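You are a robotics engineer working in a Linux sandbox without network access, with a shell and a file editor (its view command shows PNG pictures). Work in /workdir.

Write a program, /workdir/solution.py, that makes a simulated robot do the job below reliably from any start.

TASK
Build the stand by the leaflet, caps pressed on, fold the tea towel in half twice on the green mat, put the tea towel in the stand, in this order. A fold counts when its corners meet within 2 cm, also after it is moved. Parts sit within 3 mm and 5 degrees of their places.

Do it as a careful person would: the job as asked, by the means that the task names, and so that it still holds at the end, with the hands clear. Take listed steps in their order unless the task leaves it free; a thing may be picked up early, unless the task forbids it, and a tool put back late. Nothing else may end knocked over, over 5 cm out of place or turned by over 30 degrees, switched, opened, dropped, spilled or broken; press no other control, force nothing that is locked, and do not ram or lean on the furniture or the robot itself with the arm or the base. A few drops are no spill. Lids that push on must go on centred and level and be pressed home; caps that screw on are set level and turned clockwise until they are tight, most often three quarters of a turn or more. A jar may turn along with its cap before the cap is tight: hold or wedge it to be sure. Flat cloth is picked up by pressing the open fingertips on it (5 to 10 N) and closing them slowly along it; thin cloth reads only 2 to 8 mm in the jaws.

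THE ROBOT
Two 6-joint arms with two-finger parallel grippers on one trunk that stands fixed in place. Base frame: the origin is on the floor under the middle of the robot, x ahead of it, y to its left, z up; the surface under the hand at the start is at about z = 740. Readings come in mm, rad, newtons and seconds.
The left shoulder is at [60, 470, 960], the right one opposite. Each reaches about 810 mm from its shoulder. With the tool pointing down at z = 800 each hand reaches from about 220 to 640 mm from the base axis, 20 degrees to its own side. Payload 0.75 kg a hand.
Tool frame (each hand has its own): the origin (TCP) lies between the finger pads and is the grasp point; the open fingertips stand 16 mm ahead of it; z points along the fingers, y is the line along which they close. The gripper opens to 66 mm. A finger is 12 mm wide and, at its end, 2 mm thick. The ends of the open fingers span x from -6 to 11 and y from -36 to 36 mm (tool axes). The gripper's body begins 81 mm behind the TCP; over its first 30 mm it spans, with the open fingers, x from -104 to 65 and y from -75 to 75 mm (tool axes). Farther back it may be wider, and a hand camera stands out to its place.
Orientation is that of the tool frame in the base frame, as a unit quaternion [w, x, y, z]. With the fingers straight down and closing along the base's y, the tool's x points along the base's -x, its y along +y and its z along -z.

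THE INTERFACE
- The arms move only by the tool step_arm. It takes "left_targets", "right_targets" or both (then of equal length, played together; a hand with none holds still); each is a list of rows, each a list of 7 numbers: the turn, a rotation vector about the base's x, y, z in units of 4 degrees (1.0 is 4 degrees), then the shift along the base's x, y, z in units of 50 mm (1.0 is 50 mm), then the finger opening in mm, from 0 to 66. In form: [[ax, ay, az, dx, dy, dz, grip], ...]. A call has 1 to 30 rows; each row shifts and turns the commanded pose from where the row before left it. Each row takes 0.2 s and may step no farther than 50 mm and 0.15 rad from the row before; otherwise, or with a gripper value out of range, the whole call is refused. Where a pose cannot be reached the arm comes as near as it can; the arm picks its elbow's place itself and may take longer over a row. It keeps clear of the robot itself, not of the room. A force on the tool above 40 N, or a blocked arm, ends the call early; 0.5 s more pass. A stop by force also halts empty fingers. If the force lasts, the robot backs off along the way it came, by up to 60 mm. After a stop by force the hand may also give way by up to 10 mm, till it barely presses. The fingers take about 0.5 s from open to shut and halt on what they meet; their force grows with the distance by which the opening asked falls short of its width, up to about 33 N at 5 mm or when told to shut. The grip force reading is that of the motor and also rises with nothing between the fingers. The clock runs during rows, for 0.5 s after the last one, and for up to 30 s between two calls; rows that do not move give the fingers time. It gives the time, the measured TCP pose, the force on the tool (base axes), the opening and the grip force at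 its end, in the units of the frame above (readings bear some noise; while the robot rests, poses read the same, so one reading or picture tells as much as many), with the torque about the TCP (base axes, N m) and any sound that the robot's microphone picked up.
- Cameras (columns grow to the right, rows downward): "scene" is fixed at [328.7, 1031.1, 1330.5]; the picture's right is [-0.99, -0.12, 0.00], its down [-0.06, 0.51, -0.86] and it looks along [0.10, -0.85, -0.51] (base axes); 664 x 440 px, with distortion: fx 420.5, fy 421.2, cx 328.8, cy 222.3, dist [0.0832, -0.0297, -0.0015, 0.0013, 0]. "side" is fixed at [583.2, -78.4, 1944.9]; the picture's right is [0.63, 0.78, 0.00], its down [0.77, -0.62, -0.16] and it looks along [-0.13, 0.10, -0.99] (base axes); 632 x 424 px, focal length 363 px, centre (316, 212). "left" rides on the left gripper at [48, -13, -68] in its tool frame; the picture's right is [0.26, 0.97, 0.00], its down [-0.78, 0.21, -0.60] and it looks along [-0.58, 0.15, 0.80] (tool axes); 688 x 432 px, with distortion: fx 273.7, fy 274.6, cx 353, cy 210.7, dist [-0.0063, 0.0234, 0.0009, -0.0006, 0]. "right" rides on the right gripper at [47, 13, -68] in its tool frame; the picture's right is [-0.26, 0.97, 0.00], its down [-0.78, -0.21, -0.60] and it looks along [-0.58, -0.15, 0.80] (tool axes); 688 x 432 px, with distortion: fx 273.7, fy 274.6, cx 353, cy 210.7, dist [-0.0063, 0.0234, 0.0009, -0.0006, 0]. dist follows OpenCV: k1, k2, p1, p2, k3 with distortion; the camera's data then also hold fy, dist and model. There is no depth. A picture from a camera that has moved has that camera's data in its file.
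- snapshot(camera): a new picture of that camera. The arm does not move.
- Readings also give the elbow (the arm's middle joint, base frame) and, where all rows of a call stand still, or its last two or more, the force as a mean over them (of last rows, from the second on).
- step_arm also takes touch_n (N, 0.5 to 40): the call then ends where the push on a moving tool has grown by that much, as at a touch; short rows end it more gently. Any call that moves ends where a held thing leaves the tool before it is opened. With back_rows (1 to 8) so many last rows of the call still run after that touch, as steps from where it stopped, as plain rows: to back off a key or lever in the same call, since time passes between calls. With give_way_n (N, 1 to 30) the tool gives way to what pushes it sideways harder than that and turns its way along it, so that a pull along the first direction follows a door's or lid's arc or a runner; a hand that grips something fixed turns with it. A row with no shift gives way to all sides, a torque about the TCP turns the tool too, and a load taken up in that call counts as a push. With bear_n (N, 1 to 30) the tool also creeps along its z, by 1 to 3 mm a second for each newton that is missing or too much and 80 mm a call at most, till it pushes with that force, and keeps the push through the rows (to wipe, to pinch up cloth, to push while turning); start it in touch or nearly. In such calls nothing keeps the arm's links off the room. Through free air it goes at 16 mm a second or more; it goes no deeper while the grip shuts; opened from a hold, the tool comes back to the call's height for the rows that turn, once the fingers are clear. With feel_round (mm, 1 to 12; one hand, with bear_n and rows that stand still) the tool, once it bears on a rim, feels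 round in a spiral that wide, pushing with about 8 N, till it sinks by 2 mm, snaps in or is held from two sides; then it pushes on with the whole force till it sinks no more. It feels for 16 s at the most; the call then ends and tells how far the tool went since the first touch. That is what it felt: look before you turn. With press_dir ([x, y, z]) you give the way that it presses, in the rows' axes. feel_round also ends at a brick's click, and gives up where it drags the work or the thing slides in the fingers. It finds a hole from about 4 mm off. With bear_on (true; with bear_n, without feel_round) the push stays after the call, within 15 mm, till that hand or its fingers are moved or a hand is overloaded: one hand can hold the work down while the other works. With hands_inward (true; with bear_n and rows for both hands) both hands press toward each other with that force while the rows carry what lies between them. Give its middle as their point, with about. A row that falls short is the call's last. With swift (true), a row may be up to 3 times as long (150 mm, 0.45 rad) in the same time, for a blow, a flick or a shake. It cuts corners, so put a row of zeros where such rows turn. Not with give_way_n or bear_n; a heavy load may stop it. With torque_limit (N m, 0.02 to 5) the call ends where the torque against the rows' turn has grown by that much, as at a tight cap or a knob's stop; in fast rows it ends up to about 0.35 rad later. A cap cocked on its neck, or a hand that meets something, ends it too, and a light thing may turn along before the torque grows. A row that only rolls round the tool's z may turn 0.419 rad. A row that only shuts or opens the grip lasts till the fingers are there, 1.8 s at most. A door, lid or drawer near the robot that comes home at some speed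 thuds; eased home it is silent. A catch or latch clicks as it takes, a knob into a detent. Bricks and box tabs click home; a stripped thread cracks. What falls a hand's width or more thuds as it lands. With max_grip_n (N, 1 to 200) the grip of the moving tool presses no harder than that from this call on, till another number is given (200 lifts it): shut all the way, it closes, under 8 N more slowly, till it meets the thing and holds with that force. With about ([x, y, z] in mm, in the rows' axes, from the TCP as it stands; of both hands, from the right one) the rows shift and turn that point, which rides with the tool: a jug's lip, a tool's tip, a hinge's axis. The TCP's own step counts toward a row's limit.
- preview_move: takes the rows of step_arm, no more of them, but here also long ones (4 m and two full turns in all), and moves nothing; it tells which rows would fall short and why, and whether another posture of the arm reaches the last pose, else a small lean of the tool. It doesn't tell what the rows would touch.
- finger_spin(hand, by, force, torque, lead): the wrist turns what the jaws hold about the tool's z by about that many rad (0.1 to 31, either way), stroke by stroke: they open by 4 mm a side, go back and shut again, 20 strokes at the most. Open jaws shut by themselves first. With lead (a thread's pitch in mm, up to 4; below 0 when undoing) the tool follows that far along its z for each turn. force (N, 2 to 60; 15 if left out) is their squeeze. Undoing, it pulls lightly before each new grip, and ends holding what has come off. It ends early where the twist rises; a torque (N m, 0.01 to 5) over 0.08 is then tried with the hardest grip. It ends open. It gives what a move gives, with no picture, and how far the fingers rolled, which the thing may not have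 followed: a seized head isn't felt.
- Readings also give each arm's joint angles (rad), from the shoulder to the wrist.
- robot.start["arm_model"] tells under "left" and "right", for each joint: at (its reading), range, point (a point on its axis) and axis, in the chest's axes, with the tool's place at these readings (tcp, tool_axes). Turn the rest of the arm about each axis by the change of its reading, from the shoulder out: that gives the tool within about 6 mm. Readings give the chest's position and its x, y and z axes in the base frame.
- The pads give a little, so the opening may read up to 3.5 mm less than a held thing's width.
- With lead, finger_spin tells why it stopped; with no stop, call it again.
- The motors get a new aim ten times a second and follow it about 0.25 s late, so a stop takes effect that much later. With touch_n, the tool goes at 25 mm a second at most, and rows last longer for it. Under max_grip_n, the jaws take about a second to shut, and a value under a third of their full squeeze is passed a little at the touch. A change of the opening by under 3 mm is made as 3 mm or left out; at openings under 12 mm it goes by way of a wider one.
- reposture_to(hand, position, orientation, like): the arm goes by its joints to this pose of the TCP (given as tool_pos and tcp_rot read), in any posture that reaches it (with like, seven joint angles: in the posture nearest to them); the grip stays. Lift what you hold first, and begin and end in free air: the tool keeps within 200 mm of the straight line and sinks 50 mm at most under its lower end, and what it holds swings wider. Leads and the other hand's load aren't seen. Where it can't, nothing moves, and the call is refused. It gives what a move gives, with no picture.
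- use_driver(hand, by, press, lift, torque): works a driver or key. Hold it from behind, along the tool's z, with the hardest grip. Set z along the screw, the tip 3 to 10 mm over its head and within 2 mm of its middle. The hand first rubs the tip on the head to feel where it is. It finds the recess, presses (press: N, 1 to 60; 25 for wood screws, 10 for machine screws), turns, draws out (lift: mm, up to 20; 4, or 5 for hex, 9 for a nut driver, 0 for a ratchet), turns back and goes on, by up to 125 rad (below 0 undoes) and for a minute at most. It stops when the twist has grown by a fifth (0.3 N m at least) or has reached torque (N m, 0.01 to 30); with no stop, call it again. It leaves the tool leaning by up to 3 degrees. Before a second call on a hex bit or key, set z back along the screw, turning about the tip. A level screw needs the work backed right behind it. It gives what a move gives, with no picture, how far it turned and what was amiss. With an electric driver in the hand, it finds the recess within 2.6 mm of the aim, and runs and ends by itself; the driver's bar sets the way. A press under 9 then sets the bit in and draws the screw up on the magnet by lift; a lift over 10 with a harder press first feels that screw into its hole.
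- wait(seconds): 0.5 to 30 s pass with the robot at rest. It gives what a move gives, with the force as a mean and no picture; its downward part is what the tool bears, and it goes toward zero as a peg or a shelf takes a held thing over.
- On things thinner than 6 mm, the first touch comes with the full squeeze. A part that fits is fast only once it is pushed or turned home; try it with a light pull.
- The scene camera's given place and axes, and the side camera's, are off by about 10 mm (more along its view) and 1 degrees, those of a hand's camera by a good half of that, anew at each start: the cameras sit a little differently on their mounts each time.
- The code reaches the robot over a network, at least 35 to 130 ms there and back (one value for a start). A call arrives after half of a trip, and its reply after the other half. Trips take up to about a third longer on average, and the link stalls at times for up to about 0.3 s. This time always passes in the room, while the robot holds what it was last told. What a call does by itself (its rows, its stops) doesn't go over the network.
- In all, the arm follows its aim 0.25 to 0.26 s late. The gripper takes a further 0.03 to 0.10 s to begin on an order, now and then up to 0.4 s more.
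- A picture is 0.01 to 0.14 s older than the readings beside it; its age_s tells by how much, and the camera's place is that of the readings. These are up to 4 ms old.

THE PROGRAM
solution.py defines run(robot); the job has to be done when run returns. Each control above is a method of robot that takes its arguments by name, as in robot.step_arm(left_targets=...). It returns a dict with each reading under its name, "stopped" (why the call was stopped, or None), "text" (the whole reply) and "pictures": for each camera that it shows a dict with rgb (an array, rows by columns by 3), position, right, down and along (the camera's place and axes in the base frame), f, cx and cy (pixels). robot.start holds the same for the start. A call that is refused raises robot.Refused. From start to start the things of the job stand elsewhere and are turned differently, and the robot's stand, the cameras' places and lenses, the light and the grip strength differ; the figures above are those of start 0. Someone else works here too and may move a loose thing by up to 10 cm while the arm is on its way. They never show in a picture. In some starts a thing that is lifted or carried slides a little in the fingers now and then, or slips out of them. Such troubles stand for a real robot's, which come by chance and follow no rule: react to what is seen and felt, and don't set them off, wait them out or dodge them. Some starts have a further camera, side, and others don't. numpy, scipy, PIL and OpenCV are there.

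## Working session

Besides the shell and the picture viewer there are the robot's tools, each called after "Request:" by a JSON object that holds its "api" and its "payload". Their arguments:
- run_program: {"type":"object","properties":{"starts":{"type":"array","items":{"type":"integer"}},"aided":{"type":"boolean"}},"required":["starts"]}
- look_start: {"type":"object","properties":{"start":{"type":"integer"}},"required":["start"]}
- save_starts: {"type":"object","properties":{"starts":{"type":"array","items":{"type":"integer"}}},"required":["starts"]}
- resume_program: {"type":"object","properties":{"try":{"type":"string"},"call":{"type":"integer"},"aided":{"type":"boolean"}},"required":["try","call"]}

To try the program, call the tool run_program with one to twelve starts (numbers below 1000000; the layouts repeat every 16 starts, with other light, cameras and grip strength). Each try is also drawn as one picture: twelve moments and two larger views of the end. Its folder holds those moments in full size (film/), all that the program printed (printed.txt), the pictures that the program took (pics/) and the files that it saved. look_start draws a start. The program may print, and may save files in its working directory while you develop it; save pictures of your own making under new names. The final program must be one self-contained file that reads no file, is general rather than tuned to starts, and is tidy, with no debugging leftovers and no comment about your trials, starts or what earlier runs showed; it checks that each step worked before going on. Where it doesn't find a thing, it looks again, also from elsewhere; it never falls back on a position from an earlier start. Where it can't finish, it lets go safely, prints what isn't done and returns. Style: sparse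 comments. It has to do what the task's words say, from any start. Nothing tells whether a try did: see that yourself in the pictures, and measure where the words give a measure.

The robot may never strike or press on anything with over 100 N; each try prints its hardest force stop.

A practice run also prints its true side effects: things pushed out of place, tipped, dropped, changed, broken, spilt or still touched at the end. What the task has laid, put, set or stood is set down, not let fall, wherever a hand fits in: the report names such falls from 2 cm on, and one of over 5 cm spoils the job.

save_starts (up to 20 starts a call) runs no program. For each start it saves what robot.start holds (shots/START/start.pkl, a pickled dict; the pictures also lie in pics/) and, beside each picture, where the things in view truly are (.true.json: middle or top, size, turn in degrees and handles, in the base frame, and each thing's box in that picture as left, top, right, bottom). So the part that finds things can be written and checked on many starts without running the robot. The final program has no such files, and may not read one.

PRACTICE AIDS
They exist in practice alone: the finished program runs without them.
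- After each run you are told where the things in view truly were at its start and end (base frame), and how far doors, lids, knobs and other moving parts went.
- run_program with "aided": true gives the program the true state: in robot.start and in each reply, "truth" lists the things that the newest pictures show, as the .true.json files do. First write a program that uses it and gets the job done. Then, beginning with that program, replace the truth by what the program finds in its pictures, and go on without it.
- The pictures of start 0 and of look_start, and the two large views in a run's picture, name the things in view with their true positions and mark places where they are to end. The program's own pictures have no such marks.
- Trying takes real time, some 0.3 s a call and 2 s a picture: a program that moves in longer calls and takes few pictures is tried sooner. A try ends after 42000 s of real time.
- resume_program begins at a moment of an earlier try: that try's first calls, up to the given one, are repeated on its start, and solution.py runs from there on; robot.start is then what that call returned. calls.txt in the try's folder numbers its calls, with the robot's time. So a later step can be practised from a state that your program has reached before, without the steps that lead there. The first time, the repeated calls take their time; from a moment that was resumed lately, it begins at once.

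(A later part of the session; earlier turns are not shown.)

```bash
cd /workdir && cat src/e_find.py
```

```text
# ---------------------------------------------------------------- the parts and how they are found

SLAT_WIDTH, SLAT_HEIGHT, HOLE, HOLE_INSET = 18.0, 11.0, 4.85, 10.0
BASE, TRAY = TABLE + 12.0, TABLE + 9.0
DOWEL_X, DOWEL_Y, DOWEL, RED_TOP, WOOD_TOP = 130.0, 100.0, 3.95, 55.0, 67.0
CAP_HEIGHT, SIGN_TOP, SLATS_TOP = 19.0, 53.0, 44.0
MAT, TOWEL, STRIP, FOLDED = np.array([[170.0, 240.0], [140.0, 200.0], [70.0, 200.0], [70.0, 100.0]])
BAND = 35.5
HALF_TURN = frame(axes=rz(np.pi))


class Bar:
    """A kind of slat. Its frame lies in the middle of its underside, with x along it."""

    def __init__(self, name, colour, length, sign=()):
        self.name, self.colour, self.length = name, colour, length
        self.span = length - 2 * HOLE_INSET
        self.block = np.array([[-length / 2, -SLAT_WIDTH / 2, 0], [length / 2, SLAT_WIDTH / 2, SLAT_HEIGHT]])
        self.holes = np.array([[side * self.span / 2, 0, SLAT_HEIGHT] for side in (-1, 1)])
        self.shape = Shape([self.block, *sign], rings=[(*hole, HOLE) for hole in self.holes])


LONG, SHORT = Bar('long slat', WOOD, 280.0), Bar('short slat', TEAL, 220.0)
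BOARD = Bar('price board', DARK, 220.0, [[[-80, -3.8, SLAT_HEIGHT], [80, 3.8, SIGN_TOP]]])


def discs(*profile):
    return np.concatenate([ring(0, 0, z, radius, np.arange(28) * np.pi / 14)[0] for z, radius in profile])


# The cap's frame lies in its middle, with z toward its head; the stub's lies in the top of a red dowel.
CAP = [discs((-9.5, 11), (4, 11)), discs((4, 11), (6.5, 12), (8.5, 11.3), (9.5, 9.3))]
STUB = [discs((SLATS_TOP - RED_TOP, DOWEL), (-1, DOWEL), (0, DOWEL - 0.8))]


def stand_shape(screens=()):
    """The stand's frame lies in the middle of the base's top, with x toward the wooden dowels."""
    rods = [(x, y, 0, WOOD_TOP if x > 0 else RED_TOP, DOWEL) for x in (-DOWEL_X, DOWEL_X) for y in (-DOWEL_Y, DOWEL_Y)]
    return Shape([[[-143, -113, -12], [143, 113, 0]]], rods, screens=screens)


def share_of(colour, points, shots):
    """Which share of the points has that colour, going by the pictures that see them."""
    seen = np.array([shot.colour_at(points) for shot in shots])
    return (seen == colour).sum(0).sum(-1) / np.maximum((seen > 0).sum(0).sum(-1), 1)


def best_rectangle(chart, merits, half_x, half_y, band, step):
    """The level pose (height zero) of the rectangle with the most merit just inside it and the least just outside.

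    Also gives the share of its outline that the merits bear out.
    """
    reach = int((np.hypot(half_x, half_y) + band) / chart.cell)
    x, y = np.meshgrid(*[np.arange(-reach, reach + 1) * chart.cell] * 2)
    peaks = []
    for turn in rad(np.arange(-90, 90, step)):
        c, s = np.cos(turn), np.sin(turn)
        out = np.maximum(np.abs(c * x + s * y) - half_x, np.abs(c * y - s * x) - half_y)
        mask = (-np.clip(2 * out / chart.cell, -1, 1) * (np.abs(out) < band)).astype(np.float32)
        merit = cv2.filter2D(merits.astype(np.float32), -1, mask, borderType=cv2.BORDER_CONSTANT) / np.abs(mask).sum()
        peaks.append((merit.max(), turn, chart.place(np.unravel_index(merit.argmax(), merit.shape)[::-1])))
    share, turn, spot = max(peaks, key=lambda peak: peak[0])
    return frame(at_height(spot, 0), rz(turn)), share


def find_holes(shot, chart, z):
    """Dark spots in wood or teal: (colour, place)."""
    holes, turns = [], np.arange(8) * np.pi / 4
    green = lookup(shot.smooth[..., 1] * shot.clear, chart.pixels(shot, z))
    around = np.sort([np.roll(green, (6.8 / chart.cell * toward(turn)[:2]).round().astype(int), (1, 0))
                      for turn in turns], axis=0)
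    depth = cv2.GaussianBlur(green, (0, 0), 2.2 / chart.cell) / (around[1:4].mean(0) + 1)
    lowest = (depth == cv2.erode(depth, np.ones((11, 11)))) & (depth < 0.9) & (around[0] > 0)
    for spot in chart.place(np.argwhere(lowest)[:, ::-1]):
        rim = shot.colour_at(ring(*spot, z, 7.0, turns)[0])
        if shot.colour_at([[*spot, z]])[0] not in (UNSEEN, RED):
            holes += [(colour, at_height(spot, z)) for colour in (WOOD, TEAL) if (rim == colour).sum() >= 5]
    return holes


def slat_guesses(shot, bar, holes):
    """Poses in which the bar might lie, going by two of the holes, or by one and the edges that run from it."""
    eye, line = shot.camera[:3, 3], np.linspace(12, bar.span - 40, 30)[:, None]
    for first, second in itertools.combinations(holes, 2):
        scale = bar.span / norm(second - first)
        middle = eye + scale * ((first + second) / 2 - eye) - SLAT_HEIGHT * UP
        if -8 < middle[2] - TABLE < 35 and share_of(bar.colour, first + line * unit(second - first), [shot]) > 0.6:
            yield frame(middle, rz(bearing(second - first)))
    axes = np.array([rz(turn) for turn in rad(np.arange(0, 360, 0.5))])
    for spot in holes:
        lanes = [spot + line * axes[:, None, :, 0] + side * axes[:, None, :, 1] for side in (-13, -5, 5, 13)]
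        shades = [lookup(shot.smooth * shot.clear[..., None], shot.project(lane)) for lane in lanes]
        seen = np.min(shades, axis=(0, 3)) > 0
        steps = [np.minimum(norm(a - b, axis=2) / (norm(a + b, axis=2) + 1), 0.08) for a, b in (shades[:2], shades[2:])]
        filled = np.minimum(share_of(bar.colour, lanes[1], [shot]), share_of(bar.colour, lanes[2], [shot]))
        best = (filled + (seen * sum(steps)).sum(1) / (seen.sum(1) + 3)).argmax()
        for level in (TABLE, TRAY) if filled[best] > 0.7 else ():
            hole = eye + (spot - eye) * (level + SLAT_HEIGHT - eye[2]) / (spot[2] - eye[2])
            yield frame(hole + bar.span / 2 * axes[best, :, 0] - SLAT_HEIGHT * UP, axes[best])


def find_slats(shots, low, high):
    """The slats that lie flat in a region: (bar, pose, merit), best first. One end may be covered."""
    chart, found = Chart(low, high, 1.0), []
    every = {shot: find_holes(shot, chart, TRAY + 7) for shot in shots}
    marks = {shot: shot.project([spot for _, spot in holes]) for shot, holes in every.items() if holes}
    for shot, holes in every.items():
        for bar in (LONG, SHORT):
            spine, spread = np.linspace(*bar.holes, 30), np.array([2, 2, 2, 0.1, 0.5, 1])
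            for guess in slat_guesses(shot, bar, [spot for colour, spot in holes if colour == bar.colour]):
                pose, support = fit(bar.shape, guess, [shot], spread)
                if support > 0.5 and len(shots) > 1:
                    pose, support = fit(bar.shape, pose, shots, spread)
                colours = np.array([other.colour_at(apply(pose, spine)) for other in shots])
                if support > 0.5 and (colours == bar.colour).any(0).sum() > 10:
                    matched = sum(any(norm(pixels - other.project(hole), axis=1).min() < 4 for other, pixels in marks.items())
                                  for hole in apply(pose, bar.holes))
                    found.append((bar, pose, support * np.sqrt(np.mean(colours.any(0))) * (0.6 + 0.2 * matched)))
    slats = []
    for bar, pose, merit in sorted(found, key=lambda slat: -slat[2]):
        if not any(lies_along(bar, pose, other, 14 if merit > 0.7 else 24) for _, other, _ in slats):
            slats.append((bar, pose, merit))
    return slats


def lies_along(bar, pose, other, within):
    ends = apply(inverse(other) @ pose, bar.holes)
    return abs(ends[:, 1].mean()) < within and abs(ends[:, 0].mean()) < bar.span / 2 and np.ptp(ends[:, 1]) < 50


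def find_board(shot, near):
    """The price board standing within reach of a pose, and its merit. Its lettering faces its own y."""
    grey = shot.smooth.max(2)
    dark = (grey < 0.42 * np.percentile(grey[shot.clear > 0], 90)) & (shot.colours == DARK)
    merits = (2.0 * cv2.morphologyEx(dark.astype(np.uint8), cv2.MORPH_CLOSE, np.ones((9, 9))) - 1) * shot.clear
    chart = Chart(near[:2, 3] - 250, near[:2, 3] + 250, 2.0)
    level = raised(best_rectangle(chart, lookup(merits, chart.pixels(shot, near[2, 3] + 15)), 108, 14, 14, 1.0)[0], near[2, 3])
    options = []
    for across in range(-15, 16, 3):
        pose = search(BOARD.shape, level @ frame([0, across, 0]), [shot], np.array([6, 1.5, 0, 0, 0, 1.5]), 1500)
        options.append(fit(BOARD.shape, pose, [shot], np.array([2, 2, 2, 0.1, 0.3, 1])))
    pose, support = max(options, key=lambda option: (merits * shot.cover(BOARD.shape.corners, option[0])).sum())
    side = np.sign(apply(inverse(pose), shot.camera[:3, 3])[1])
    face = apply(pose, [[x, 3.8 * side, z] for x in range(-70, 70, 2) for z in range(22, 44, 2)])
    shades = lookup(grey, shot.project(face))
    lettered = np.mean(shades > 1.6 * np.percentile(shades, 25)) > 0.06
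    say('   board', pose[:3, 3], support, float(np.mean(shades > 1.6 * np.percentile(shades, 25))))  #dev
    filled = merits[shot.cover(BOARD.shape.corners, pose) > 0].mean()
    return pose if lettered == (side > 0) else pose @ HALF_TURN, support * (filled > 0.6)


def squared(held):
    """The pose in the hand that the pads give a bar: midway between them and parallel to them."""
    along, across = unit(held[:3, 0] * [1, 0, 1]), np.sign(held[1, 1]) * np.array([0, 1, 0])
    return frame(held[:3, 3] * [1, 0, 1], np.c_[along, across, np.cross(along, across)])


def pivoted(held, angle):
    pads = np.array([1.0, 0.0, 11.0])
    return frame(pads, ry(angle)) @ shifted(held, -pads)


def pivot_by_edges(shot, bar, held):
    fits = [fit(Shape([bar.block]), shot.tool @ pivoted(held, rad(angle)), [shot], np.array([0.01, 0.3, 0.01, 0.01, 5, 0.3]))
            for angle in (-6, -3, 0, 3, 6)]
    return turn_of(inverse(shot.tool) @ max(fits, key=lambda option: option[1])[0] @ inverse(held))[1]


def pivot_by_hole(shot, bar, held, near):
    angles = near + rad(np.arange(-3.5, 3.5, 0.04))
    lanes = [[-np.sign(held[0, 0]) * (bar.span / 2 + x), np.sign(held[1, 1]) * y, SLAT_HEIGHT]
             for x in range(-9, 10) for y in (-7, -4, -3, -2, -1, 0, 1)]
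    pixels = shot.project([apply(shot.tool @ pivoted(held, angle), lanes) for angle in angles])
    colours = lookup(shot.smooth * shot.arm.tint, pixels).reshape(len(angles), 19, -1, 3)
    hole = colours[:, 6:13].mean(1)
    rim = np.minimum(np.minimum(colours[:, :4].mean(1), colours[:, 15:].mean(1)), hole[:, :1])
    # A finger, which has no colour, may hide a part of the hole.
    depth = (np.maximum(rim - hole, 0)[..., 1] * (np.ptp(rim, axis=2) > 20)).mean(1) / colours[..., 1].max()
    return angles[depth.argmax()] if depth.max() > 0.04 else np.nan


def pivot_in_hand(before, shot, bar, held):
    """How far a held slat has turned between the pads since the picture before, and whether that is more than they give."""
    if bar is BOARD:
        return 0.0, False
    rough = pivot_by_edges(shot, bar, held) - pivot_by_edges(before, bar, held)
    fine = pivot_by_hole(shot, bar, held, rough) - pivot_by_hole(before, bar, held, 0)
    say('      pivot', float(deg(rough)), float(deg(fine)))  #dev
    return (rough, abs(rough) > rad(1.8)) if np.isnan(fine) else (fine, not -1.1 < deg(fine) < 0.6)


def find_stand(shots, mat, level, low, high):
    """The rough pose of the stand, built up to level, and whether its red dowels are where that puts them."""
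    chart = Chart(low, high, 3.0)
    colours = chart.colours(shots, BASE + level / 2)
    merits = 1.0 * np.isin(colours, (PALE, TEAL)) - np.isin(colours, (WOOD, GREEN, RED))
    merits = np.where(on_mat(chart, mat, 25), -1, merits)
    pose = raised(best_rectangle(chart, merits, 143, 91 if level else 113, 20, 2.0)[0], BASE)
    shape = stand_shape([[[-139, -109, 0], [139, 109, level]]] if level else ())
    pose = search(shape, pose, shots, np.array([10, 14, 0, 0, 0, 3]), 20000)
    pose, _ = fit(shape, pose, shots, np.array([3, 3, 2, 0.2, 0.2, 1]))
    shafts = [[-DOWEL_X, y, z] for y in (-DOWEL_Y, DOWEL_Y) for z in np.arange(level + 3, RED_TOP, 3)]
    pose = max((pose, pose @ HALF_TURN), key=lambda option: share_of(RED, apply(option, shafts), shots))
    return pose, share_of(RED, apply(pose, shafts), shots)


def solid_red(red, scale):
    """The parts of a red mask, at scale pixels to the mm, that are as broad as a cap; printed lines are not."""
    _, labels, stats, _ = cv2.connectedComponentsWithStats((~red).astype(np.uint8), connectivity=4)
    filled = (red | (stats[labels, cv2.CC_STAT_AREA] < 80 * scale ** 2)).astype(np.uint8)
    size = int(8 * scale) * 2 + 1
    core = cv2.morphologyEx(filled, cv2.MORPH_OPEN, cv2.getStructuringElement(cv2.MORPH_ELLIPSE, (size, size)))
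    return filled & cv2.dilate(core, np.ones((int(scale) * 2 + 1,) * 2))


def find_caps(shots, low, high):
    """Rough places of the red blobs of a cap's size."""
    level, chart, caps = TRAY + 8, Chart(low, high, 1.0), []
    for shot in shots:
        colours = lookup(shot.colours, chart.pixels(shot, level), cv2.INTER_NEAREST)
        _, _, stats, middles = cv2.connectedComponentsWithStats(solid_red(colours == RED, 1.0))
        for area, spot in zip(stats[1:, cv2.CC_STAT_AREA], chart.place(middles[1:])):
            if area < 1400:
                caps.append((norm(spot - shot.camera[:2, 3]), at_height(spot, level)))
    kept = []
    for _, spot in sorted(caps, key=lambda cap: cap[0]):
        if all(norm(spot - other) > 22 for other in kept):
            kept.append(spot)
    return kept


def red_near(shot, centre, reach):
    return (shot.colours == RED) & (shot.cover([discs((-reach, reach), (reach, reach))], frame(centre)) > 0)


def match(solids, pose, shots, blobs, steps):
    """Moves pose along x, y, z and about z until its outlines best cover the blobs; returns it and the overlap."""
    def overlap(pose):
        masks = [shot.cover(solids, pose) & shot.clear for shot in shots]
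        both = sum(cv2.countNonZero(mask & blob) for mask, blob in zip(masks, blobs))
        return both / max(sum(map(cv2.countNonZero, masks + blobs)) - both, 1)

    blobs, best = [blob.astype(np.uint8) for blob in blobs], -1.0
    moves = [move for move in np.r_[np.diag(steps), -np.diag(steps)] if move.any()]
    for share in (1, 0.5, 0.25, 0.1, 0.05):
        for _ in range(12):
            options = [frame(pose[:3, 3] + share * move[:3], rz(rad(share * move[3])) @ pose[:3, :3]) for move in moves]
            score, option = max(((overlap(option), option) for option in [pose] + options), key=lambda pair: pair[0])
            if score <= best:
                break
            best, pose = score, option
    return pose, best


def cap_pose(shots, spot):
    """The pose of the cap at spot, upright, on its side or on its head, and how well it fits."""
    blobs = [solid_red(red_near(shot, spot, 26), shot.lens[0, 0] / norm(spot - shot.camera[:3, 3])) for shot in shots]
    pose, overlap = match(CAP, frame(spot), shots, blobs, [3, 3, 3, 0])
    options = [match(CAP, frame(pose[:3, 3], axes), shots, blobs, [1, 1, 1, turn])
               for axes, turn in [(rx(np.pi), 0)] + [(rz(rad(turn)) @ ry(rad(86)), 15) for turn in range(0, 360, 60)]]
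    other = max(options, key=lambda option: option[1])
    say('   cap', pose[:3, 3], overlap, np.array([option[1] for option in options]))  #dev
    return other if other[1] > overlap + 0.015 else (pose, overlap)


def find_mat(shots):
    chart = Chart((200, -520), (780, 460), 4.0)
    colours = chart.colours(shots, TABLE)
    return raised(best_rectangle(chart, 1.0 * (colours == GREEN) - (colours == WOOD), *MAT, 20, 2.0)[0], CLOTH)


def on_mat(chart, mat, inset):
    return (np.abs(apply(inverse(mat), np.stack([chart.x, chart.y, 0 * chart.x], -1))[..., :2]) < MAT - inset).all(-1)


class ClothView:
    """Tells cloth from what it lies on in some pictures. Poses of cloth are level."""

    level, region = CLOTH, ((150, -480), (780, 460))

    def __init__(self, shots, mat):
        self.shots, self.mat = shots, mat

    def merits(self, chart):
        colours = chart.colours(self.shots, self.level)
        cloth = np.isin(colours, (PALE, RED)) | on_mat(chart, self.mat, 6) & np.isin(colours, (WOOD, DARK))
        return np.select([cloth, colours == UNSEEN], [1, 0], -1).astype(np.float32)

    def whole(self, half, ahead=0.0):
        """The rectangle of cloth with these half sizes, x pointing roughly ahead, and how well it fits."""
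        chart = Chart(*self.region, 3.0)
        pose, share = best_rectangle(chart, self.merits(chart), *half, 24, 2.0)
        return raised(pose if pose[:3, 0] @ toward(ahead) > 0 else pose @ HALF_TURN, self.level), share

    def corner(self, guess, side, legs, reach, turns=12):
        """The corner near guess, where the edge that x points out of meets the one on the given side, and how clear it is.

        legs are the lengths of the two edges to go by.
        """
        size = max(legs) + 1.5 * reach + 10
        chart, peaks = Chart(guess[:2, 3] - size, guess[:2, 3] + size, 1.0), []
        merits = self.merits(chart)
        x, y = np.meshgrid(*[np.arange(-leg - reach - 6, reach + 7) for leg in legs[::-1]], indexing='ij')
        spots, near = np.stack([x + 0.5, side * (y + 0.5), 0 * x], -1), np.maximum(np.abs(x), np.abs(y)) <= reach
        for turn in rad(np.arange(-turns, turns + 1, 1.5)):
            pose = guess @ frame(axes=rz(turn))
            seen = lookup(merits, chart.cells(apply(pose, spots - [0.5, side * 0.5, 0])), cv2.INTER_NEAREST)
            shares = []
            for axis, leg in enumerate(legs):
                steps = np.mean([(np.roll(seen, k, axis) > 0) & (np.roll(seen, -1 - k, axis) < 0) for k in range(5)], axis=0)
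                total = np.cumsum(steps, 1 - axis)
                shares.append((total - np.roll(total, leg, 1 - axis)) / leg)
            merit = np.sqrt(np.maximum(shares[0] * shares[1], 0)) * near
            peaks.append((merit.max(), pose @ frame(spots.reshape(-1, 3)[merit.argmax()])))
        share, pose = max(peaks, key=lambda peak: peak[0])
        return pose, share

    def covered(self, corner, side):
        """For what length each edge of a corner, first the one that x points out of, borders on neither mat nor table."""
        chart, along = Chart(corner[:2, 3] - 100, corner[:2, 3] + 100, 1.0), np.arange(-80.0, 12)
        edges = [[[12, side * y, 0] for y in along], [[x, side * 12, 0] for x in along]]
        colours = lookup(chart.colours(self.shots, CLOTH), chart.cells(apply(corner, edges)), cv2.INTER_NEAREST)
        return np.isin(colours, (DARK, PALE)).sum(1)

    def shortfall(self, corner):
        """Where along the y of a corner the pile ends, and how far its top layer, told by the red band, stops short of that."""
        along, found = np.arange(-95.0, 30), []
        for inset in (14, 24, 34):
            spots = apply(corner, np.stack(np.broadcast_arrays(np.arange(-3.0, 4)[:, None] - inset, along, 3.0), -1))
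            colours = self.shots[0].colour_at(spots)
            cloth = np.flatnonzero(np.isin(colours, (PALE, RED, WOOD)).mean(0) > 0.5)
            band = np.flatnonzero(np.convolve((colours == RED).mean(0), np.ones(8), 'valid') > 6.8)
            if len(cloth) and len(band):
                end = along[cloth[np.argmax(np.r_[np.diff(cloth), 99] > 8)]]
                found.append((end, end - along[band[0]] - BAND))
        return max(found, key=lambda pair: pair[1]) if found else (0, np.inf)


class StandView(ClothView):
    """Cloth in the stand, whose floor is pale too, but greyer."""

    level = BASE + 1.0

    def __init__(self, shots, mat, stand):
        super().__init__(shots, mat)
        self.region = stand[:2, 3] - 210, stand[:2, 3] + 210
        for shot in shots:
            red, _, blue = (cv2.GaussianBlur(channel, (0, 0), 1) for channel in shot.tinted())
            floor = shot.cover([list(itertools.product((-118, 0, 118), (-88, 88), [0]))], stand) > 0
            warmth, pale = red / blue, shot.colours == PALE
            grey = warmth < np.percentile(np.r_[warmth[pale & floor], 1], (10, 80)).mean()
            shot.colours[pale & grey | ~floor & np.isin(shot.colours, (WOOD, DARK))] = GREEN
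```

```bash
cd /workdir && cat src/f_hand.py src/b_arm.py
```

```text
# ---------------------------------------------------------------- looking, taking and setting down

CAMERA_TURN = rad(14.5)
CLEAR = TABLE + 145


def leaned(arm, pose, pivot=None, margin=0.1):
    """The pose, leaned away from the shoulder about pivot just enough to be in reach."""
    pivot = pose[:3, 3] if pivot is None else pivot
    axis = toward(arm.natural_heading(pivot) - np.pi / 2)
    for angle in rad(np.arange(0, 60, 2.0)):
        option = frame(pivot, spin(axis * angle)) @ shifted(pose, -pivot)
        if arm.margin(option) > margin or arm.ik(option)[4] < JOINT_LOW[4] + margin:
            return option
    return pose


def view_pose(arm, target, heading, distance, slant=9.0, tilt=0.0):
    """The camera faces heading and sees target slant degrees below its picture's top, tilt degrees off the vertical."""
    pose = tool_pose(target, heading - arm.side * CAMERA_TURN)
    sight = rz(heading) @ ry(np.pi - rad(slant)) @ UP
    pose = shifted(pose, -distance * sight - pose[:3, :3] @ arm.mount[:3, 3])
    pose = frame(target, spin(toward(heading - np.pi / 2) * rad(tilt - slant))) @ shifted(pose, -target)
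    return leaned(arm, pose, target, 0.15)


def tip_pose(point, heading, pitch=0.0):
    """The tool with the lowest corner of its fingertips at point."""
    pose = tool_pose(point, heading, pitch)
    return shifted(pose, -pose[:3, :3] @ [8 * np.tanh(pitch * 8), 0, TIP])


def least_pitch(arm, point, heading, margin=0.12, most=40):
    for pitch in rad(np.arange(0, most + 1, 2.5)):
        if arm.margin(tip_pose(point, heading, pitch)) > margin:
            break
    return pitch


def handy(arm, point, heading):
    """heading or its opposite, whichever suits the wrist; it is biased toward the middle of the table."""
    best = arm.natural_heading(point) - 0.25 * arm.side
    return best + wrap(heading - best, np.pi)


class Hands(Rig):
    """Moves that serve every kind of part."""

    def travel(self, arm, *poses, height=CLEAR, opening=None):
        """Goes to the first pose over the given height, and on through the others."""
        start, end = arm.goal, poses[0]
        over = [leaned(arm, raised(pose, height - pose[2, 3]), margin=0.0) for pose in (start, end) if pose[2, 3] < height - 1]
        if opening is not None and start[2, 3] < height - 1:
            self.move(arm, over.pop(0))
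        arm.grip = arm.grip if opening is None else opening
        self.move(arm, *over, *poses)

    def rest(self, arm):
        self.travel(arm, tool_pose(arm.shoulder + [280, 0, 20], 0))

    def look(self, arm, target, heading, distance, slant=9.0, tilt=9.0, tag=''):
        self.travel(arm, view_pose(arm, target, heading, distance, slant, tilt), opening=OPEN if arm.grip else None)
        return self.shoot(arm, tag)

    def grasp(self, arm, pose, opening):
        """Comes down along the fingers and shuts them; returns the width held."""
        back = -pose[:3, 2]
        self.travel(arm, shifted(pose, 45 * back), shifted(pose, 22 * back), opening=opening)
        self.settle(arm, within=2.5, tries=2)
        self.lower(arm, pose)
        arm.taken = pose
        return self.jaws(arm, 0)

    def lower(self, arm, pose):
        """Comes down to pose, the last of the way by the readings."""
        self.move(arm, raised(pose, 5), speed=50)
        for _ in range(2):
            left = arm.pose[2, 3] - pose[2, 3]
            if left > 1.2:
                self.sink(arm, [raised(arm.goal, -min(left - 0.3, 7))], arm.aim - arm.reading_for(arm.goal), 4.0)

    def let_go(self, arm, by=14.0):
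        self.jaws(arm, min(arm.opening + by, OPEN))
        arm.taken = None
        self.move(arm, leaned(arm, shifted(arm.goal, -30 * arm.goal[:3, 2]), margin=0.0), speed=100)

    def free_hands(self):
        """Puts back what the hands hold and takes them out of the way."""
        for arm in sorted(self.arms, key=lambda arm: arm.taken is not None):
            if arm.taken is not None and self.jaws(arm, 0) > 4:
                self.travel(arm, raised(arm.taken, 20))
                self.lower(arm, arm.taken)
            elif arm.grip < 1 < arm.opening:
                self.lay_down(arm)
            if arm.grip < 1:
                self.let_go(arm)
            self.rest(arm)

    def lay_down(self, arm):
        """Lowers held cloth until the fingertips are at the table or touch something, and opens wide."""
        with contextlib.suppress(Trouble):
            self.follow({arm: [leaned(arm, raised(arm.goal, TABLE + TIP + 10 - arm.goal[2, 3]))]}, 40, touch_n=12)
        self.let_go(arm, OPEN)

    def sink(self, arm, poses, bias, step):
        """Goes through poses in short rows, with the offset of the aim that home_in has found."""
        rows = []
        for a, b in zip([arm.goal] + poses, poses):
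            count = int(norm((b - a)[:3, 3]) / step) + 1
            rows += [arm.reading_for(blend(a, b, (k + 1) / count)) + bias for k in range(count)]
        arm.goal = poses[-1]
        return self.send({arm: rows + rows[-1:]})

    def press(self, arm, forces, floor):
        """Pushes straight down with each force in turn, until the tool is down to floor or something snaps in."""
        bias, snaps = arm.aim - arm.reading_for(arm.goal), self.snaps
        for force in forces:
            arm.goal = frame(at_height(arm.goal[:3, 3], arm.pose[2, 3]), arm.goal[:3, :3])
            if arm.goal[2, 3] < floor or self.snaps > snaps:
                break
            q = arm.reading_for(arm.goal)
            aim = q + bias + GIVE * arm.torques(q, -force * UP)
            stopped = self.send({arm: [(arm.aim + aim) / 2, aim, aim]})
            say('   press', force, (arm.pose - arm.goal)[:3, 3], deg(turn_of(arm.pose @ inverse(arm.goal))), arm.force)  #dev
            if stopped:
                break


# ---------------------------------------------------------------- arms

UPPER_ARM, FOREARM, HAND = np.array([59.6, 0.0, 300.0]), 300.0, 199.8
TIP = 16.0
OPEN = 66.0
SIDEWAYS = [0, 3, 5]
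JOINT_LOW = np.array([-2.0, -1.6, 0.45, -2.6, 0.15, -2.9])
JOINT_HIGH = np.array([2.0, 1.17, 2.95, 2.6, 2.1, 2.9])
FRICTION, LOAD_FRICTION = rad([0.33, 0.1, 0.38, 0.15, 0.1, 0.2]), rad([0, 0.08, 0, 0, 0, 0])
SAG = rad([0.0, 0.13, 0.085, 0.0, 0.0, 0.0])
GIVE = rad([0.25, 0.25, 0.25, 0.8, 0.6, 0.8])


class Arm:
    """Kinematics, calibration and friction state of one arm."""

    def __init__(self, name, start):
        self.name = name
        self.side = 1 if name == 'left' else -1
        self.shoulder = np.array(start['arm_model'][name]['point'][1]) + start['chest position']
        self.errors = np.zeros(16)
        self.tint = np.ones(3, np.float32)
        self.grip, self.taken = OPEN, None
        self.update(start)
        self.aim, self.steps = self.read.copy(), 0
        self.slack = np.zeros(6)
        self.goal = self.pose
        self.mount = inverse(self.fk(self.read)) @ camera_pose(start['pictures'][name])

    def update(self, reply):
        w, x, y, z = reply[self.name + '_tcp_rot']
        axes = Rotation.from_quat([x, y, z, w]).as_matrix()
        self.read = self.ik(frame(reply[self.name + '_tool_pos'], axes))
        self.opening = reply[self.name + '_grip_width']
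        self.force = np.array(reply[self.name + '_contact_force'])

    def fk(self, q):
        upper = rz(q[0]) @ ry(q[1])
        fore = upper @ ry(q[2])
        axes = fore @ rz(q[3]) @ ry(q[4]) @ rz(q[5])
        return frame(self.shoulder + upper @ UPPER_ARM + FOREARM * fore[:, 2] + HAND * axes[:, 2], axes)

    def ik(self, pose):
        wrist = pose[:3, 3] - HAND * pose[:3, 2] - self.shoulder
        upper, crook = norm(UPPER_ARM), np.arctan2(UPPER_ARM[0], UPPER_ARM[2])
        bend = np.arccos(np.clip((wrist @ wrist - upper ** 2 - FOREARM ** 2) / (2 * upper * FOREARM), -1, 1))
        waist = bearing(wrist)
        lift = (np.arctan2(norm(wrist[:2]), wrist[2]) - crook
                - np.arctan2(FOREARM * np.sin(bend), upper + FOREARM * np.cos(bend)))
        rest = (rz(waist) @ ry(lift + bend + crook)).T @ pose[:3, :3]
        return np.array([waist, lift, bend + crook, bearing(rest[:, 2]),
                         np.arccos(np.clip(rest[2, 2], -1, 1)), np.arctan2(rest[2, 1], -rest[2, 0])])

    def margin(self, pose):
        """How far the nearest joint is from its limit at this pose; below zero it is out of reach."""
        q = self.ik(pose)
        return min((q - JOINT_LOW).min(), (JOINT_HIGH - q).min())

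    @staticmethod
    def load(q):
        """Rough gravity torque on each joint, N m."""
        fore = ry(q[1] + q[2])
        hand = fore @ rz(q[3]) @ ry(q[4])
        lever = np.cross(hand[:, 2], -0.7 * UP)
        elbow = lever[1] + 4.1 * fore[0, 2]
        shoulder = elbow + 0.024 * (ry(q[1]) @ UPPER_ARM)[0]
        return np.array([0.0, shoulder, elbow, lever @ fore[:, 2], lever @ hand[:, 1], 0.0])

    def offsets(self, q, errors=None):
        errors = self.errors if errors is None else errors
        flex = np.r_[0, errors[12:16], 0] * (self.load(q) - [0, 8, 4, 0, 0, 0])
        return rad(errors[:6] + flex)

    def true_camera(self, q, errors=None):
        errors = self.errors if errors is None else errors
        mount = frame(self.mount[:3, 3] + errors[6:9], spin(rad(errors[9:12])) @ self.mount[:3, :3])
        return self.fk(q + self.offsets(q, errors)) @ mount

    @property
    def pose(self):
        return self.fk(self.read + self.offsets(self.read))

    def reading_for(self, pose):
        q = self.ik(pose)
        return q - self.offsets(q)

    def lag(self, q, slack):
        """How far the joints rest from their aim after moving in the directions slack (-1 to 1)."""
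        load = self.load(q)
        return SAG * load - slack * (FRICTION + LOAD_FRICTION * np.abs(load))

    def torques(self, q, force):
        """The joint torques, in N m, with which the fingertips exert a force."""
        tip = apply(self.fk(q), TIP * UP)
        return np.array([(apply(self.fk(q + 1e-3 * joint), TIP * UP) - tip) @ force for joint in np.eye(6)])

    def natural_heading(self, point):
        return bearing(point - self.shoulder)


def camera_pose(picture):
    axes = np.array([picture['right'], picture['down'], picture['along']], float).T
    return frame(picture['position'], Rotation.from_matrix(axes).as_matrix())


class Rig:
    """Moves the arms to true poses and takes pictures."""

    def __init__(self, robot):
        self.robot = robot
        self.left, self.right = Arm('left', robot.start), Arm('right', robot.start)
        self.arms = (self.left, self.right)
        self.snaps = 0
        self.clock = 0.0  #dev
        self.calls = 0  #dev
        self.truth = robot.start.get('truth')  #dev

    def note(self, reply):
        for arm in self.arms:
            arm.update(reply)
        self.snaps += bool(re.search(r'heard:.*snap', reply['text']))
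        self.clock = reply['clock']  #dev
        self.calls += 1  #dev
        self.reply = reply  #dev
        for line in reply['text'].split('\n'):  #dev
            if 'sound' in line.lower() or 'heard' in line.lower(): say('   SOUND', self.calls, line)  #dev
        return reply

    def aim_at(self, arm, q):
        """Gives the arm an absolute aim: steps let its aim drift, and after a stop it is not known."""
        aim = arm.fk(q)
        x, y, z, w = Rotation.from_matrix(aim[:3, :3]).as_quat()
        self.note(self.robot.reposture_to(hand=arm.name, position=aim[:3, 3].tolist(), orientation=[w, x, y, z]))
        arm.aim, arm.steps = q, 0

    def resync(self, arm, pose):
        q = arm.reading_for(pose)
        arm.goal, arm.slack = pose, np.clip((q - arm.read) / rad(0.3), -1, 1)
        self.aim_at(arm, q - arm.lag(q, arm.slack))

    def send(self, aims, grips=None, **options):
        """Plays joint aims, {arm: [q, ...]}, ramping to any new grips; returns why it was stopped, if it was."""
        count, first = len(next(iter(aims.values()))), 0
        widths = {arm: np.linspace(arm.grip, (grips or {}).get(arm, arm.grip), count + 1)[1:] for arm in aims}
        while first < count:
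            rows, part = {}, slice(first, first + 30)
            for arm, path in aims.items():
                poses = [arm.fk(q) for q in [arm.aim] + path[part]]
                rows[arm.name + '_targets'] = [
                    [*(deg(turn_of(b @ inverse(a))) / 4).tolist(), *((b - a)[:3, 3] / 50).tolist(), float(width)]
                    for a, b, width in zip(poses, poses[1:], widths[arm][part])]
                arm.aim, arm.grip, arm.steps = path[part][-1], widths[arm][part][-1], arm.steps + 1
            reply = self.note(self.robot.step_arm(**rows, **options))
            keep('step', self.calls, [(a.name, a.aim.copy(), a.read.copy(), a.force, np.array(reply[a.name + '_moment']), reply.get(a.name + '_mean force'), a.slack.copy()) for a in aims])  #dev
            stopped = reply['stopped'] or ('out of reach' if 'out of reach' in reply['text'] else None)
            if stopped: say('   STOP', stopped, [l for l in reply['text'].split('\n') if 'reach' in l])  #dev
            slip = re.search(r'row (\d+).*left the tool', stopped or '')
            if slip and grips:
                # Cloth that shifts between moving jaws counts as lost.
                first += int(slip[1])
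                for arm in aims:
                    arm.grip = widths[arm][first - 1]
                    self.aim_at(arm, aims[arm][first - 1])
            elif stopped:
                for arm in aims:
                    self.resync(arm, arm.pose)
                return stopped
            else:
                first += 30
        return None

    @staticmethod
    def eased(paths, speed):
        """The places on the paths, counted in poses, of rows that ease in and out."""
        spans = np.max([[max(norm((b - a)[:3, 3]), 270 * norm(turn_of(b @ inverse(a))), 1e-3)
                         for a, b in zip(path, path[1:])] for path in paths], axis=0)
        marks, steps = np.r_[0, np.cumsum(spans)], []
        while sum(steps) < marks[-1]:
            steps.insert(0, min(0.2 * speed, 6.0 * 2 ** min(len(steps), 4)))
        if len(steps) > 3:
            steps = [steps[0] / 2] + steps
        return np.interp(np.cumsum(steps) / sum(steps) * marks[-1], marks, np.arange(len(marks)))

    def follow(self, paths, speed=180.0, pressing=False, push=None, **options):
        """Moves along {arm: [pose, ...]} together, at no speed a row to each pose.

        push is {arm: the force to exert, one for all poses or one for each}.
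        """
        paths = {arm: [arm.goal] + path for arm, path in paths.items()}
        count = len(next(iter(paths.values())))
        places = self.eased(paths.values(), speed) if speed else range(1, count)
        aims, slacks = {}, {}
        for arm, path in paths.items():
            aims[arm] = []
            last, slack = arm.reading_for(path[0]), arm.slack
            for place in places:
                k = min(int(place), count - 2)
                pose = blend(path[k], path[k + 1], place - k)
                q = arm.reading_for(pose)
                if arm.margin(pose) < min(-0.06, arm.margin(path[0]) - 0.01) or abs(q[5] - last[5]) > 1:
                    raise Trouble(f'the {arm.name} arm cannot reach {pose[:3, 3].round()}')
                torque = arm.torques(q, np.resize(push[arm], (count - 1, 3))[min(int(np.ceil(place)), count - 1) - 1]) if push else np.zeros(6)
                slack = np.clip(slack + (q - last) / rad(0.1), -1, 1)
                slack[1:3] = np.where(np.abs(torque) > 0.3, np.sign(torque), slack)[1:3]
                if pressing:
                    slack[1] = max(slack[1], 0.3)
                last = q
                aims[arm].append(q + GIVE * torque - arm.lag(q, slack))
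            slacks[arm] = slack
        aims = self.within_limits(aims)
        for arm, path in paths.items():
            arm.goal, arm.slack = path[-1], slacks[arm]
        return self.send(aims, **options)

    @staticmethod
    def within_limits(aims):
        """Splits the rows that would step too far."""
        out = {arm: [] for arm in aims}
        for row in zip(*aims.values()):
            lasts = [out[arm][-1] if out[arm] else arm.aim for arm in aims]
            pairs = [(arm.fk(a), arm.fk(b)) for arm, a, b in zip(aims, lasts, row)]
            parts = int(max(max(norm((b - a)[:3, 3]) / 47, norm(turn_of(b @ inverse(a))) / 0.143) for a, b in pairs)) + 1
            for arm, a, b in zip(aims, lasts, row):
                out[arm] += [a + (b - a) * (k + 1) / parts for k in range(parts)]
        return out

    def move(self, arm, *poses, speed=180.0):
        """A free move; a wide turn of the wrist goes the way that its joint allows."""
        if arm.steps > 10 and arm.goal[2, 3] > TABLE + 120:
            with contextlib.suppress(self.robot.Refused):
                self.aim_at(arm, arm.aim)
        path = [arm.goal]
        for pose in poses:
            start, roll = path[-1], (arm.ik(path[-1])[5], arm.ik(pose)[5])
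            if abs(roll[1] - roll[0]) > 1.5:
                for share in (0.25, 0.5, 0.75):
                    fingers = unit(start[:3, 2] + share * (pose[:3, 2] - start[:3, 2]))
                    axes = spin(np.cross(start[:3, 2], fingers)) @ start[:3, :3]
                    q = arm.ik(frame(blend(start, pose, share)[:3, 3], axes))
                    path.append(arm.fk(np.r_[q[:5], roll[0] + share * (roll[1] - roll[0])]))
            path.append(pose)
        self.move_together({arm: path[1:]}, speed)

    def move_together(self, paths, speed=180.0, **options):
        stopped = self.follow(paths, speed, **options)
        if stopped:
            raise Trouble(f'a move was stopped: {stopped}')

    def settle(self, *arms, within=1.0, tries=5):
        """Works off what friction left of the way to the goal."""
        for _ in range(tries):
            aims = {}
            for arm in arms:
                miss = arm.goal @ inverse(arm.pose)
                if max(norm((arm.goal - arm.pose)[:3, 3]), 130 * norm(turn_of(miss))) < within:
                    continue
                q = arm.reading_for(arm.goal)
                due = np.abs(q - arm.read) > within * rad([0.055, 0.055, 0.08, 0.15, 0.15, 0.2])
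                way = np.sign(q - arm.read)
                onward = due & (way * arm.slack > 0.99)
                arm.slack = np.where(due, way, arm.slack)
                aim = np.where(onward, arm.aim + q - arm.read, np.where(due, q - arm.lag(q, 0.85 * arm.slack), arm.aim))
                aims[arm] = [(arm.aim + aim) / 2, aim]
            if not aims or self.send(aims):
                break
            say('      settle', *[np.r_[(a.goal - a.pose)[:3, 3], deg(turn_of(a.goal @ inverse(a.pose)))] for a in aims])  #dev

    def home_in(self, arm, pose, within=0.35, tries=14):
        """Comes down onto pose again and again, each time with only the joints that are still off."""
        want = arm.reading_for(pose)
        out, radius = toward(want[0]), norm((pose[:3, 3] - arm.shoulder)[:2])
        away = rad([0.6, -1.2, -1.3, 0.8, 2.5, 1.0])
        lag, back = arm.lag(want, -np.sign(away)), arm.lag(want, np.sign(away))
        moving, count, still = np.ones(6, bool), np.zeros(6), arm.aim
        for attempt in range(tries):
            rows = [want + away - back] * 2 + [want + share * away - lag for share in (0.5, 0.15, 0)]
            if self.send({arm: [np.where(moving, row, still) for row in rows]}):
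                raise Trouble('the hand was stopped above the stand')
            count += moving
            lag += moving * (arm.read - arm.aim - lag) / np.minimum(count, 3)
            still = arm.aim.copy()
            still[SIDEWAYS] = (arm.read - (lag + back) / 2)[SIDEWAYS]
            miss, turn = apply(pose, TIP * UP) - apply(arm.pose, TIP * UP), turn_of(pose @ inverse(arm.pose))[2]
            allowed = within * (1 + 0.08 * attempt)
            swing = miss @ np.cross(UP, out)
            moving[0] = abs(swing) > allowed
            moving[[1, 2, 4]] = abs(miss @ out) > 1.3 * allowed or abs(miss[2]) > 2
            want[0] = arm.read[0] + moving[0] * swing / radius
            twist = turn - (want[0] - arm.read[0])
            moving[3], moving[5] = False, 130 * abs(twist) > allowed
            want[5] = arm.read[5] - twist
            say('      home', np.array([miss @ out, swing, miss[2], deg(turn)]), moving.astype(int))  #dev
            if not moving.any():
                break
        arm.goal, arm.slack = arm.pose, -np.sign(away)
        arm.slack[SIDEWAYS] = 0
        return still - arm.read

    def jaws(self, arm, opening, rows=1, **options):
        arm.grip = opening
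        self.send({arm: [arm.aim] * rows}, **options)
        return arm.opening

    def shoot(self, arm, tag=''):
        reply = self.robot.snapshot(camera=arm.name)
        picture = reply['pictures'][arm.name]
        self.truth = reply.get('truth')  #dev
        shot = Shot(picture, arm)
        say('   shot', self.calls + 1, arm.name, tag, 't', self.clock, arm.pose[:3, 3])  #dev
        self.calls += 1  #dev
        keep('shot', self.calls, tag, arm.name, {**picture, 'rgb': packed(picture['rgb']), 'tint': arm.tint}, arm.errors.copy(), arm.mount, arm.opening, self.truth)  #dev
        return shot
```

```bash
cd /workdir && cat dev/e50.py dev/e51.py dev/devtools.py dev/ed.py; cat dev/t80.py; sed -n 248,260p src/h_towel.py
```

```text
def run(robot):
    try:
        job = Job(robot)
        job.work(job.steps())
        say('END', job.calls, job.clock)
    except Exception:
        say(traceback.format_exc())
VARIANTS = {0: {}}
def run(robot):
    try:
        P.update(VARIANTS.get(start_number() // 16 % len(VARIANTS), {}))
        job = Job(robot)
        steps = job.steps()
        job.work(steps[:1] + [('s', job.survey_stand)] + steps[2:3] + steps[14:-3])
    except Exception:
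        say(traceback.format_exc())
def watch(rig, arm, target, heading, distance, tilt):
    rig.travel(arm, view_pose(arm, target, heading, distance, 10, tilt), opening=66)
    rig.watcher = arm.name

def peek(rig, tag, cams=('scene',)):
    cams = ([rig.watcher] if getattr(rig, 'watcher', None) else []) + list(cams)
    for c in cams:
        r = rig.robot.snapshot(camera=c); rig.calls += 1
        keep('peek', tag, c, packed(r['pictures'][c]['rgb']))
    rig.truth = r.get('truth')
    for t in rig.truth or []:
        if t['name'] == 'tea towel':
            c = np.array(t['own_corners'])
            f = lambda v: str(np.round(v).astype(int).tolist()).replace(' ', '')
            say('PEEK', rig.calls, tag, f(c), 'gaps', f(c[3] - c[0]), f(c[2] - c[1]), *(['second', f(c[0] - c[1]), f(c[3] - c[2]), 'worst', round(max(norm(a - b) for a in c for b in c))] if norm(c[0] - c[1]) < 100 else []))
            return np.array(t['own_corners'])

def run_number():
    import os
    return int(os.path.basename(os.getcwd()).split('_')[0])

def start_number():
    import os
    return int(os.path.basename(os.getcwd()).split('start')[1].split('_')[0])

def checkpoint(job, tag):
    state = {k: v for k, v in vars(job).items() if k not in ('robot', 'reply', 'left', 'right', 'arms', 'built', 'slats', 'truth')}
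    state.update(built=len(job.built), left=vars(job.left), right=vars(job.right))
    pickle.dump(state, open(f'state_{job.calls}.pkl', 'wb')); say('CHECKPOINT', tag, job.calls, 't', job.clock)

def restored(cls, robot, run, call):
    class R:
        start = pickle.load(open(f'/workdir/shots/{start_number() % 16}/start.pkl', 'rb'))
    job = cls(R); job.robot = robot
    state = pickle.load(open(f'/workdir/runs/{run:03d}_start{start_number()}/state_{call}.pkl', 'rb'))
    for arm in job.arms: vars(arm).update(state.pop(arm.name))
    vars(job).update(state); job.built = LEAFLET[:job.built]
    return job
def sub(fn, *pairs):
    s=open(fn).read()
    for a,b in pairs:
        assert s.count(a)==1, (fn, a, s.count(a))
        s=s.replace(a,b)
    open(fn,'w').write(s)
def between(fn, a, b, new):
    s=open(fn).read(); i=s.index(a); j=len(s) if b is None else s.index(b,i+1)
    open(fn,'w').write(s[:i]+new+s[j:])
# layers L2 L3 L4 relative to L1 in the towel's own axes (s = open side, e = open end) through the stow: RUNS
import re,sys,glob,numpy as np
rows=[]
for r in sys.argv[1:]:
  for d in sorted(glob.glob(f'/workdir/runs/{r}*')):
    L=open(d+'/log.txt').read().split('\n')
    def ang(tag,k=0):
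        P=[l for l in L if l.startswith(tag+' [')]
        return np.radians(float(P[k].split(']')[1].split()[0])) if P else None
    def pk(tag,k):
        P=[l for l in L if re.match(rf'PEEK \d+ {tag} ',l)]
        return np.array(eval(P[k].split()[3]),float) if P else None
    out=d.split('/')[-1][9:]; row=[]
    for name,c,a in (('jog',pk('jogged',-1),ang('FOLDED')),('steer',pk('steered',0),ang('CLOSED')),('scoop',pk('stow',0),ang('CLOSED')),('in',pk('stowed',0),ang('INSIDE')),('tidy',pk('tidy',-1),ang('INSIDE',-1))):
        if c is None or a is None: continue
        q=c[[0,3,2,1]]; w=max(np.linalg.norm(a-b) for a in c for b in c); q=(q-q[0])[1:]
        s=q[:,0]*np.cos(a)+q[:,1]*np.sin(a); e=-q[:,0]*np.sin(a)+q[:,1]*np.cos(a)
        f=lambda v:' '.join(f'{x:3.0f}' for x in v)
        out+=f" |{name} {np.degrees(a):3.0f} s {f(s)} e {f(e)} w {w:2.0f}"; row.append(np.r_[s,e])
    if row: print(out)
    if len(row)==5: rows.append(row)
np.set_printoptions(precision=1,suppress=True)
if rows: print(np.c_[np.median(rows,0),np.r_[np.zeros((1,6)),np.median(np.diff(rows,axis=1),0)]])
            self.move_together({arm: [tip_pose(pin - 9 * inward + height * UP, heading, pitch)] * 4}, speed=0, grips={arm: 18})
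            self.move_together({arm: [shifted(arm.goal, step * inward) for step in np.linspace(1.5, 9, 6)]}, speed=0, grips={arm: 0})
            width = self.jaws(arm, 0, 2)
            say('SCOOP', float(height), np.r_[arm.opening, arm.force, tips(arm) - apply(arm.goal, TIP * UP)]); peek(self, 'scooped')  #dev
            if width < 6:
                break
        self.move(arm, raised(arm.goal, 10), speed=60)
        if 2.2 < arm.opening < 8:
            return True
        self.move_together({arm: [raised(pose, 8) for pose in poses[::-1]]}, speed=0, grips={arm: opening})
        return False

    def fold_across(self):
```

```bash
cd /workdir && python3 - <<'EOF'
exec(open('dev/ed.py').read())
sub('src/g_build.py',
("""        for _ in range(2):
            ahead = bearing(self.stand[:, 0])""","""        for surveyed in (False, True):
            ahead = bearing(self.stand[:, 0])"""),
("            if support > 0.6:\n                self.stand = pose","            if support > (0.45 if surveyed or norm((pose - self.stand)[:2, 3]) < 3 else 0.6):\n                self.stand = pose"))
between('src/g_build.py',"    def add_cap(self, seat):",None,'''    def press_cap(self, seat):
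        arm, head = self.right, apply(self.stand, seat + CAP_HEIGHT / 2 * UP)
        above = tool_pose(head + (TIP + 3) * UP, arm.natural_heading(head))
        self.travel(arm, raised(above, 40), raised(above, 14), opening=0)
        self.settle(arm, within=1.5, tries=3)
        self.follow({arm: [above]}, speed=30)
        self.press(arm, [5, 8, 12, 16, 20, 25, 30] if self.snaps == len(self.capped) else [], 0)
        say('PROUD', apply(inverse(self.stand) @ arm.pose, TIP * UP)[2] - SLATS_TOP - CAP_HEIGHT)  #dev
        self.move(arm, raised(arm.pose, 40), speed=60)
        self.jaws(arm, OPEN)

    def add_cap(self, count):
        """Puts on the cap that comes after so many others. Each snaps once as it goes home."""
        seat = CAP_SEATS[count]
        if len(self.capped) == count:
            if not (self.troubled and self.cap_sits(seat)):
                self.set_cap(seat)
                if not self.cap_sits(seat):
                    raise Trouble('a cap did not stay on its dowel')
            if self.snaps == count:
                self.press_cap(seat)
            if self.snaps == count:
                raise Trouble('a cap is not home')
            self.capped.append(seat)
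        self.measure_stand()
''')
sub('src/i_run.py',("functools.partial(self.add_cap, seat)) for count, seat in enumerate(CAP_SEATS)]","functools.partial(self.add_cap, count)) for count in range(len(CAP_SEATS))]"))
EOF
grep -h CHECKPOINT runs/133_start176/log.txt | tail -8; python3 dev/build.py dev/devtools.py dev/e50.py; python3 -m pyflakes solution.py 2>/dev/null | head
```

```text
CHECKPOINT part 9 of the stand 698 t 1223.8
CHECKPOINT cap 1 759 t 1315.0
CHECKPOINT cap 2 827 t 1430.8
CHECKPOINT the first fold 918 t 1571.0
CHECKPOINT the second fold 956 t 1620.3
CHECKPOINT smoothing the hem 983 t 1661.3
CHECKPOINT matching the corners 1032 t 1725.4
CHECKPOINT putting the towel in the stand 1070 t 1796.8
```

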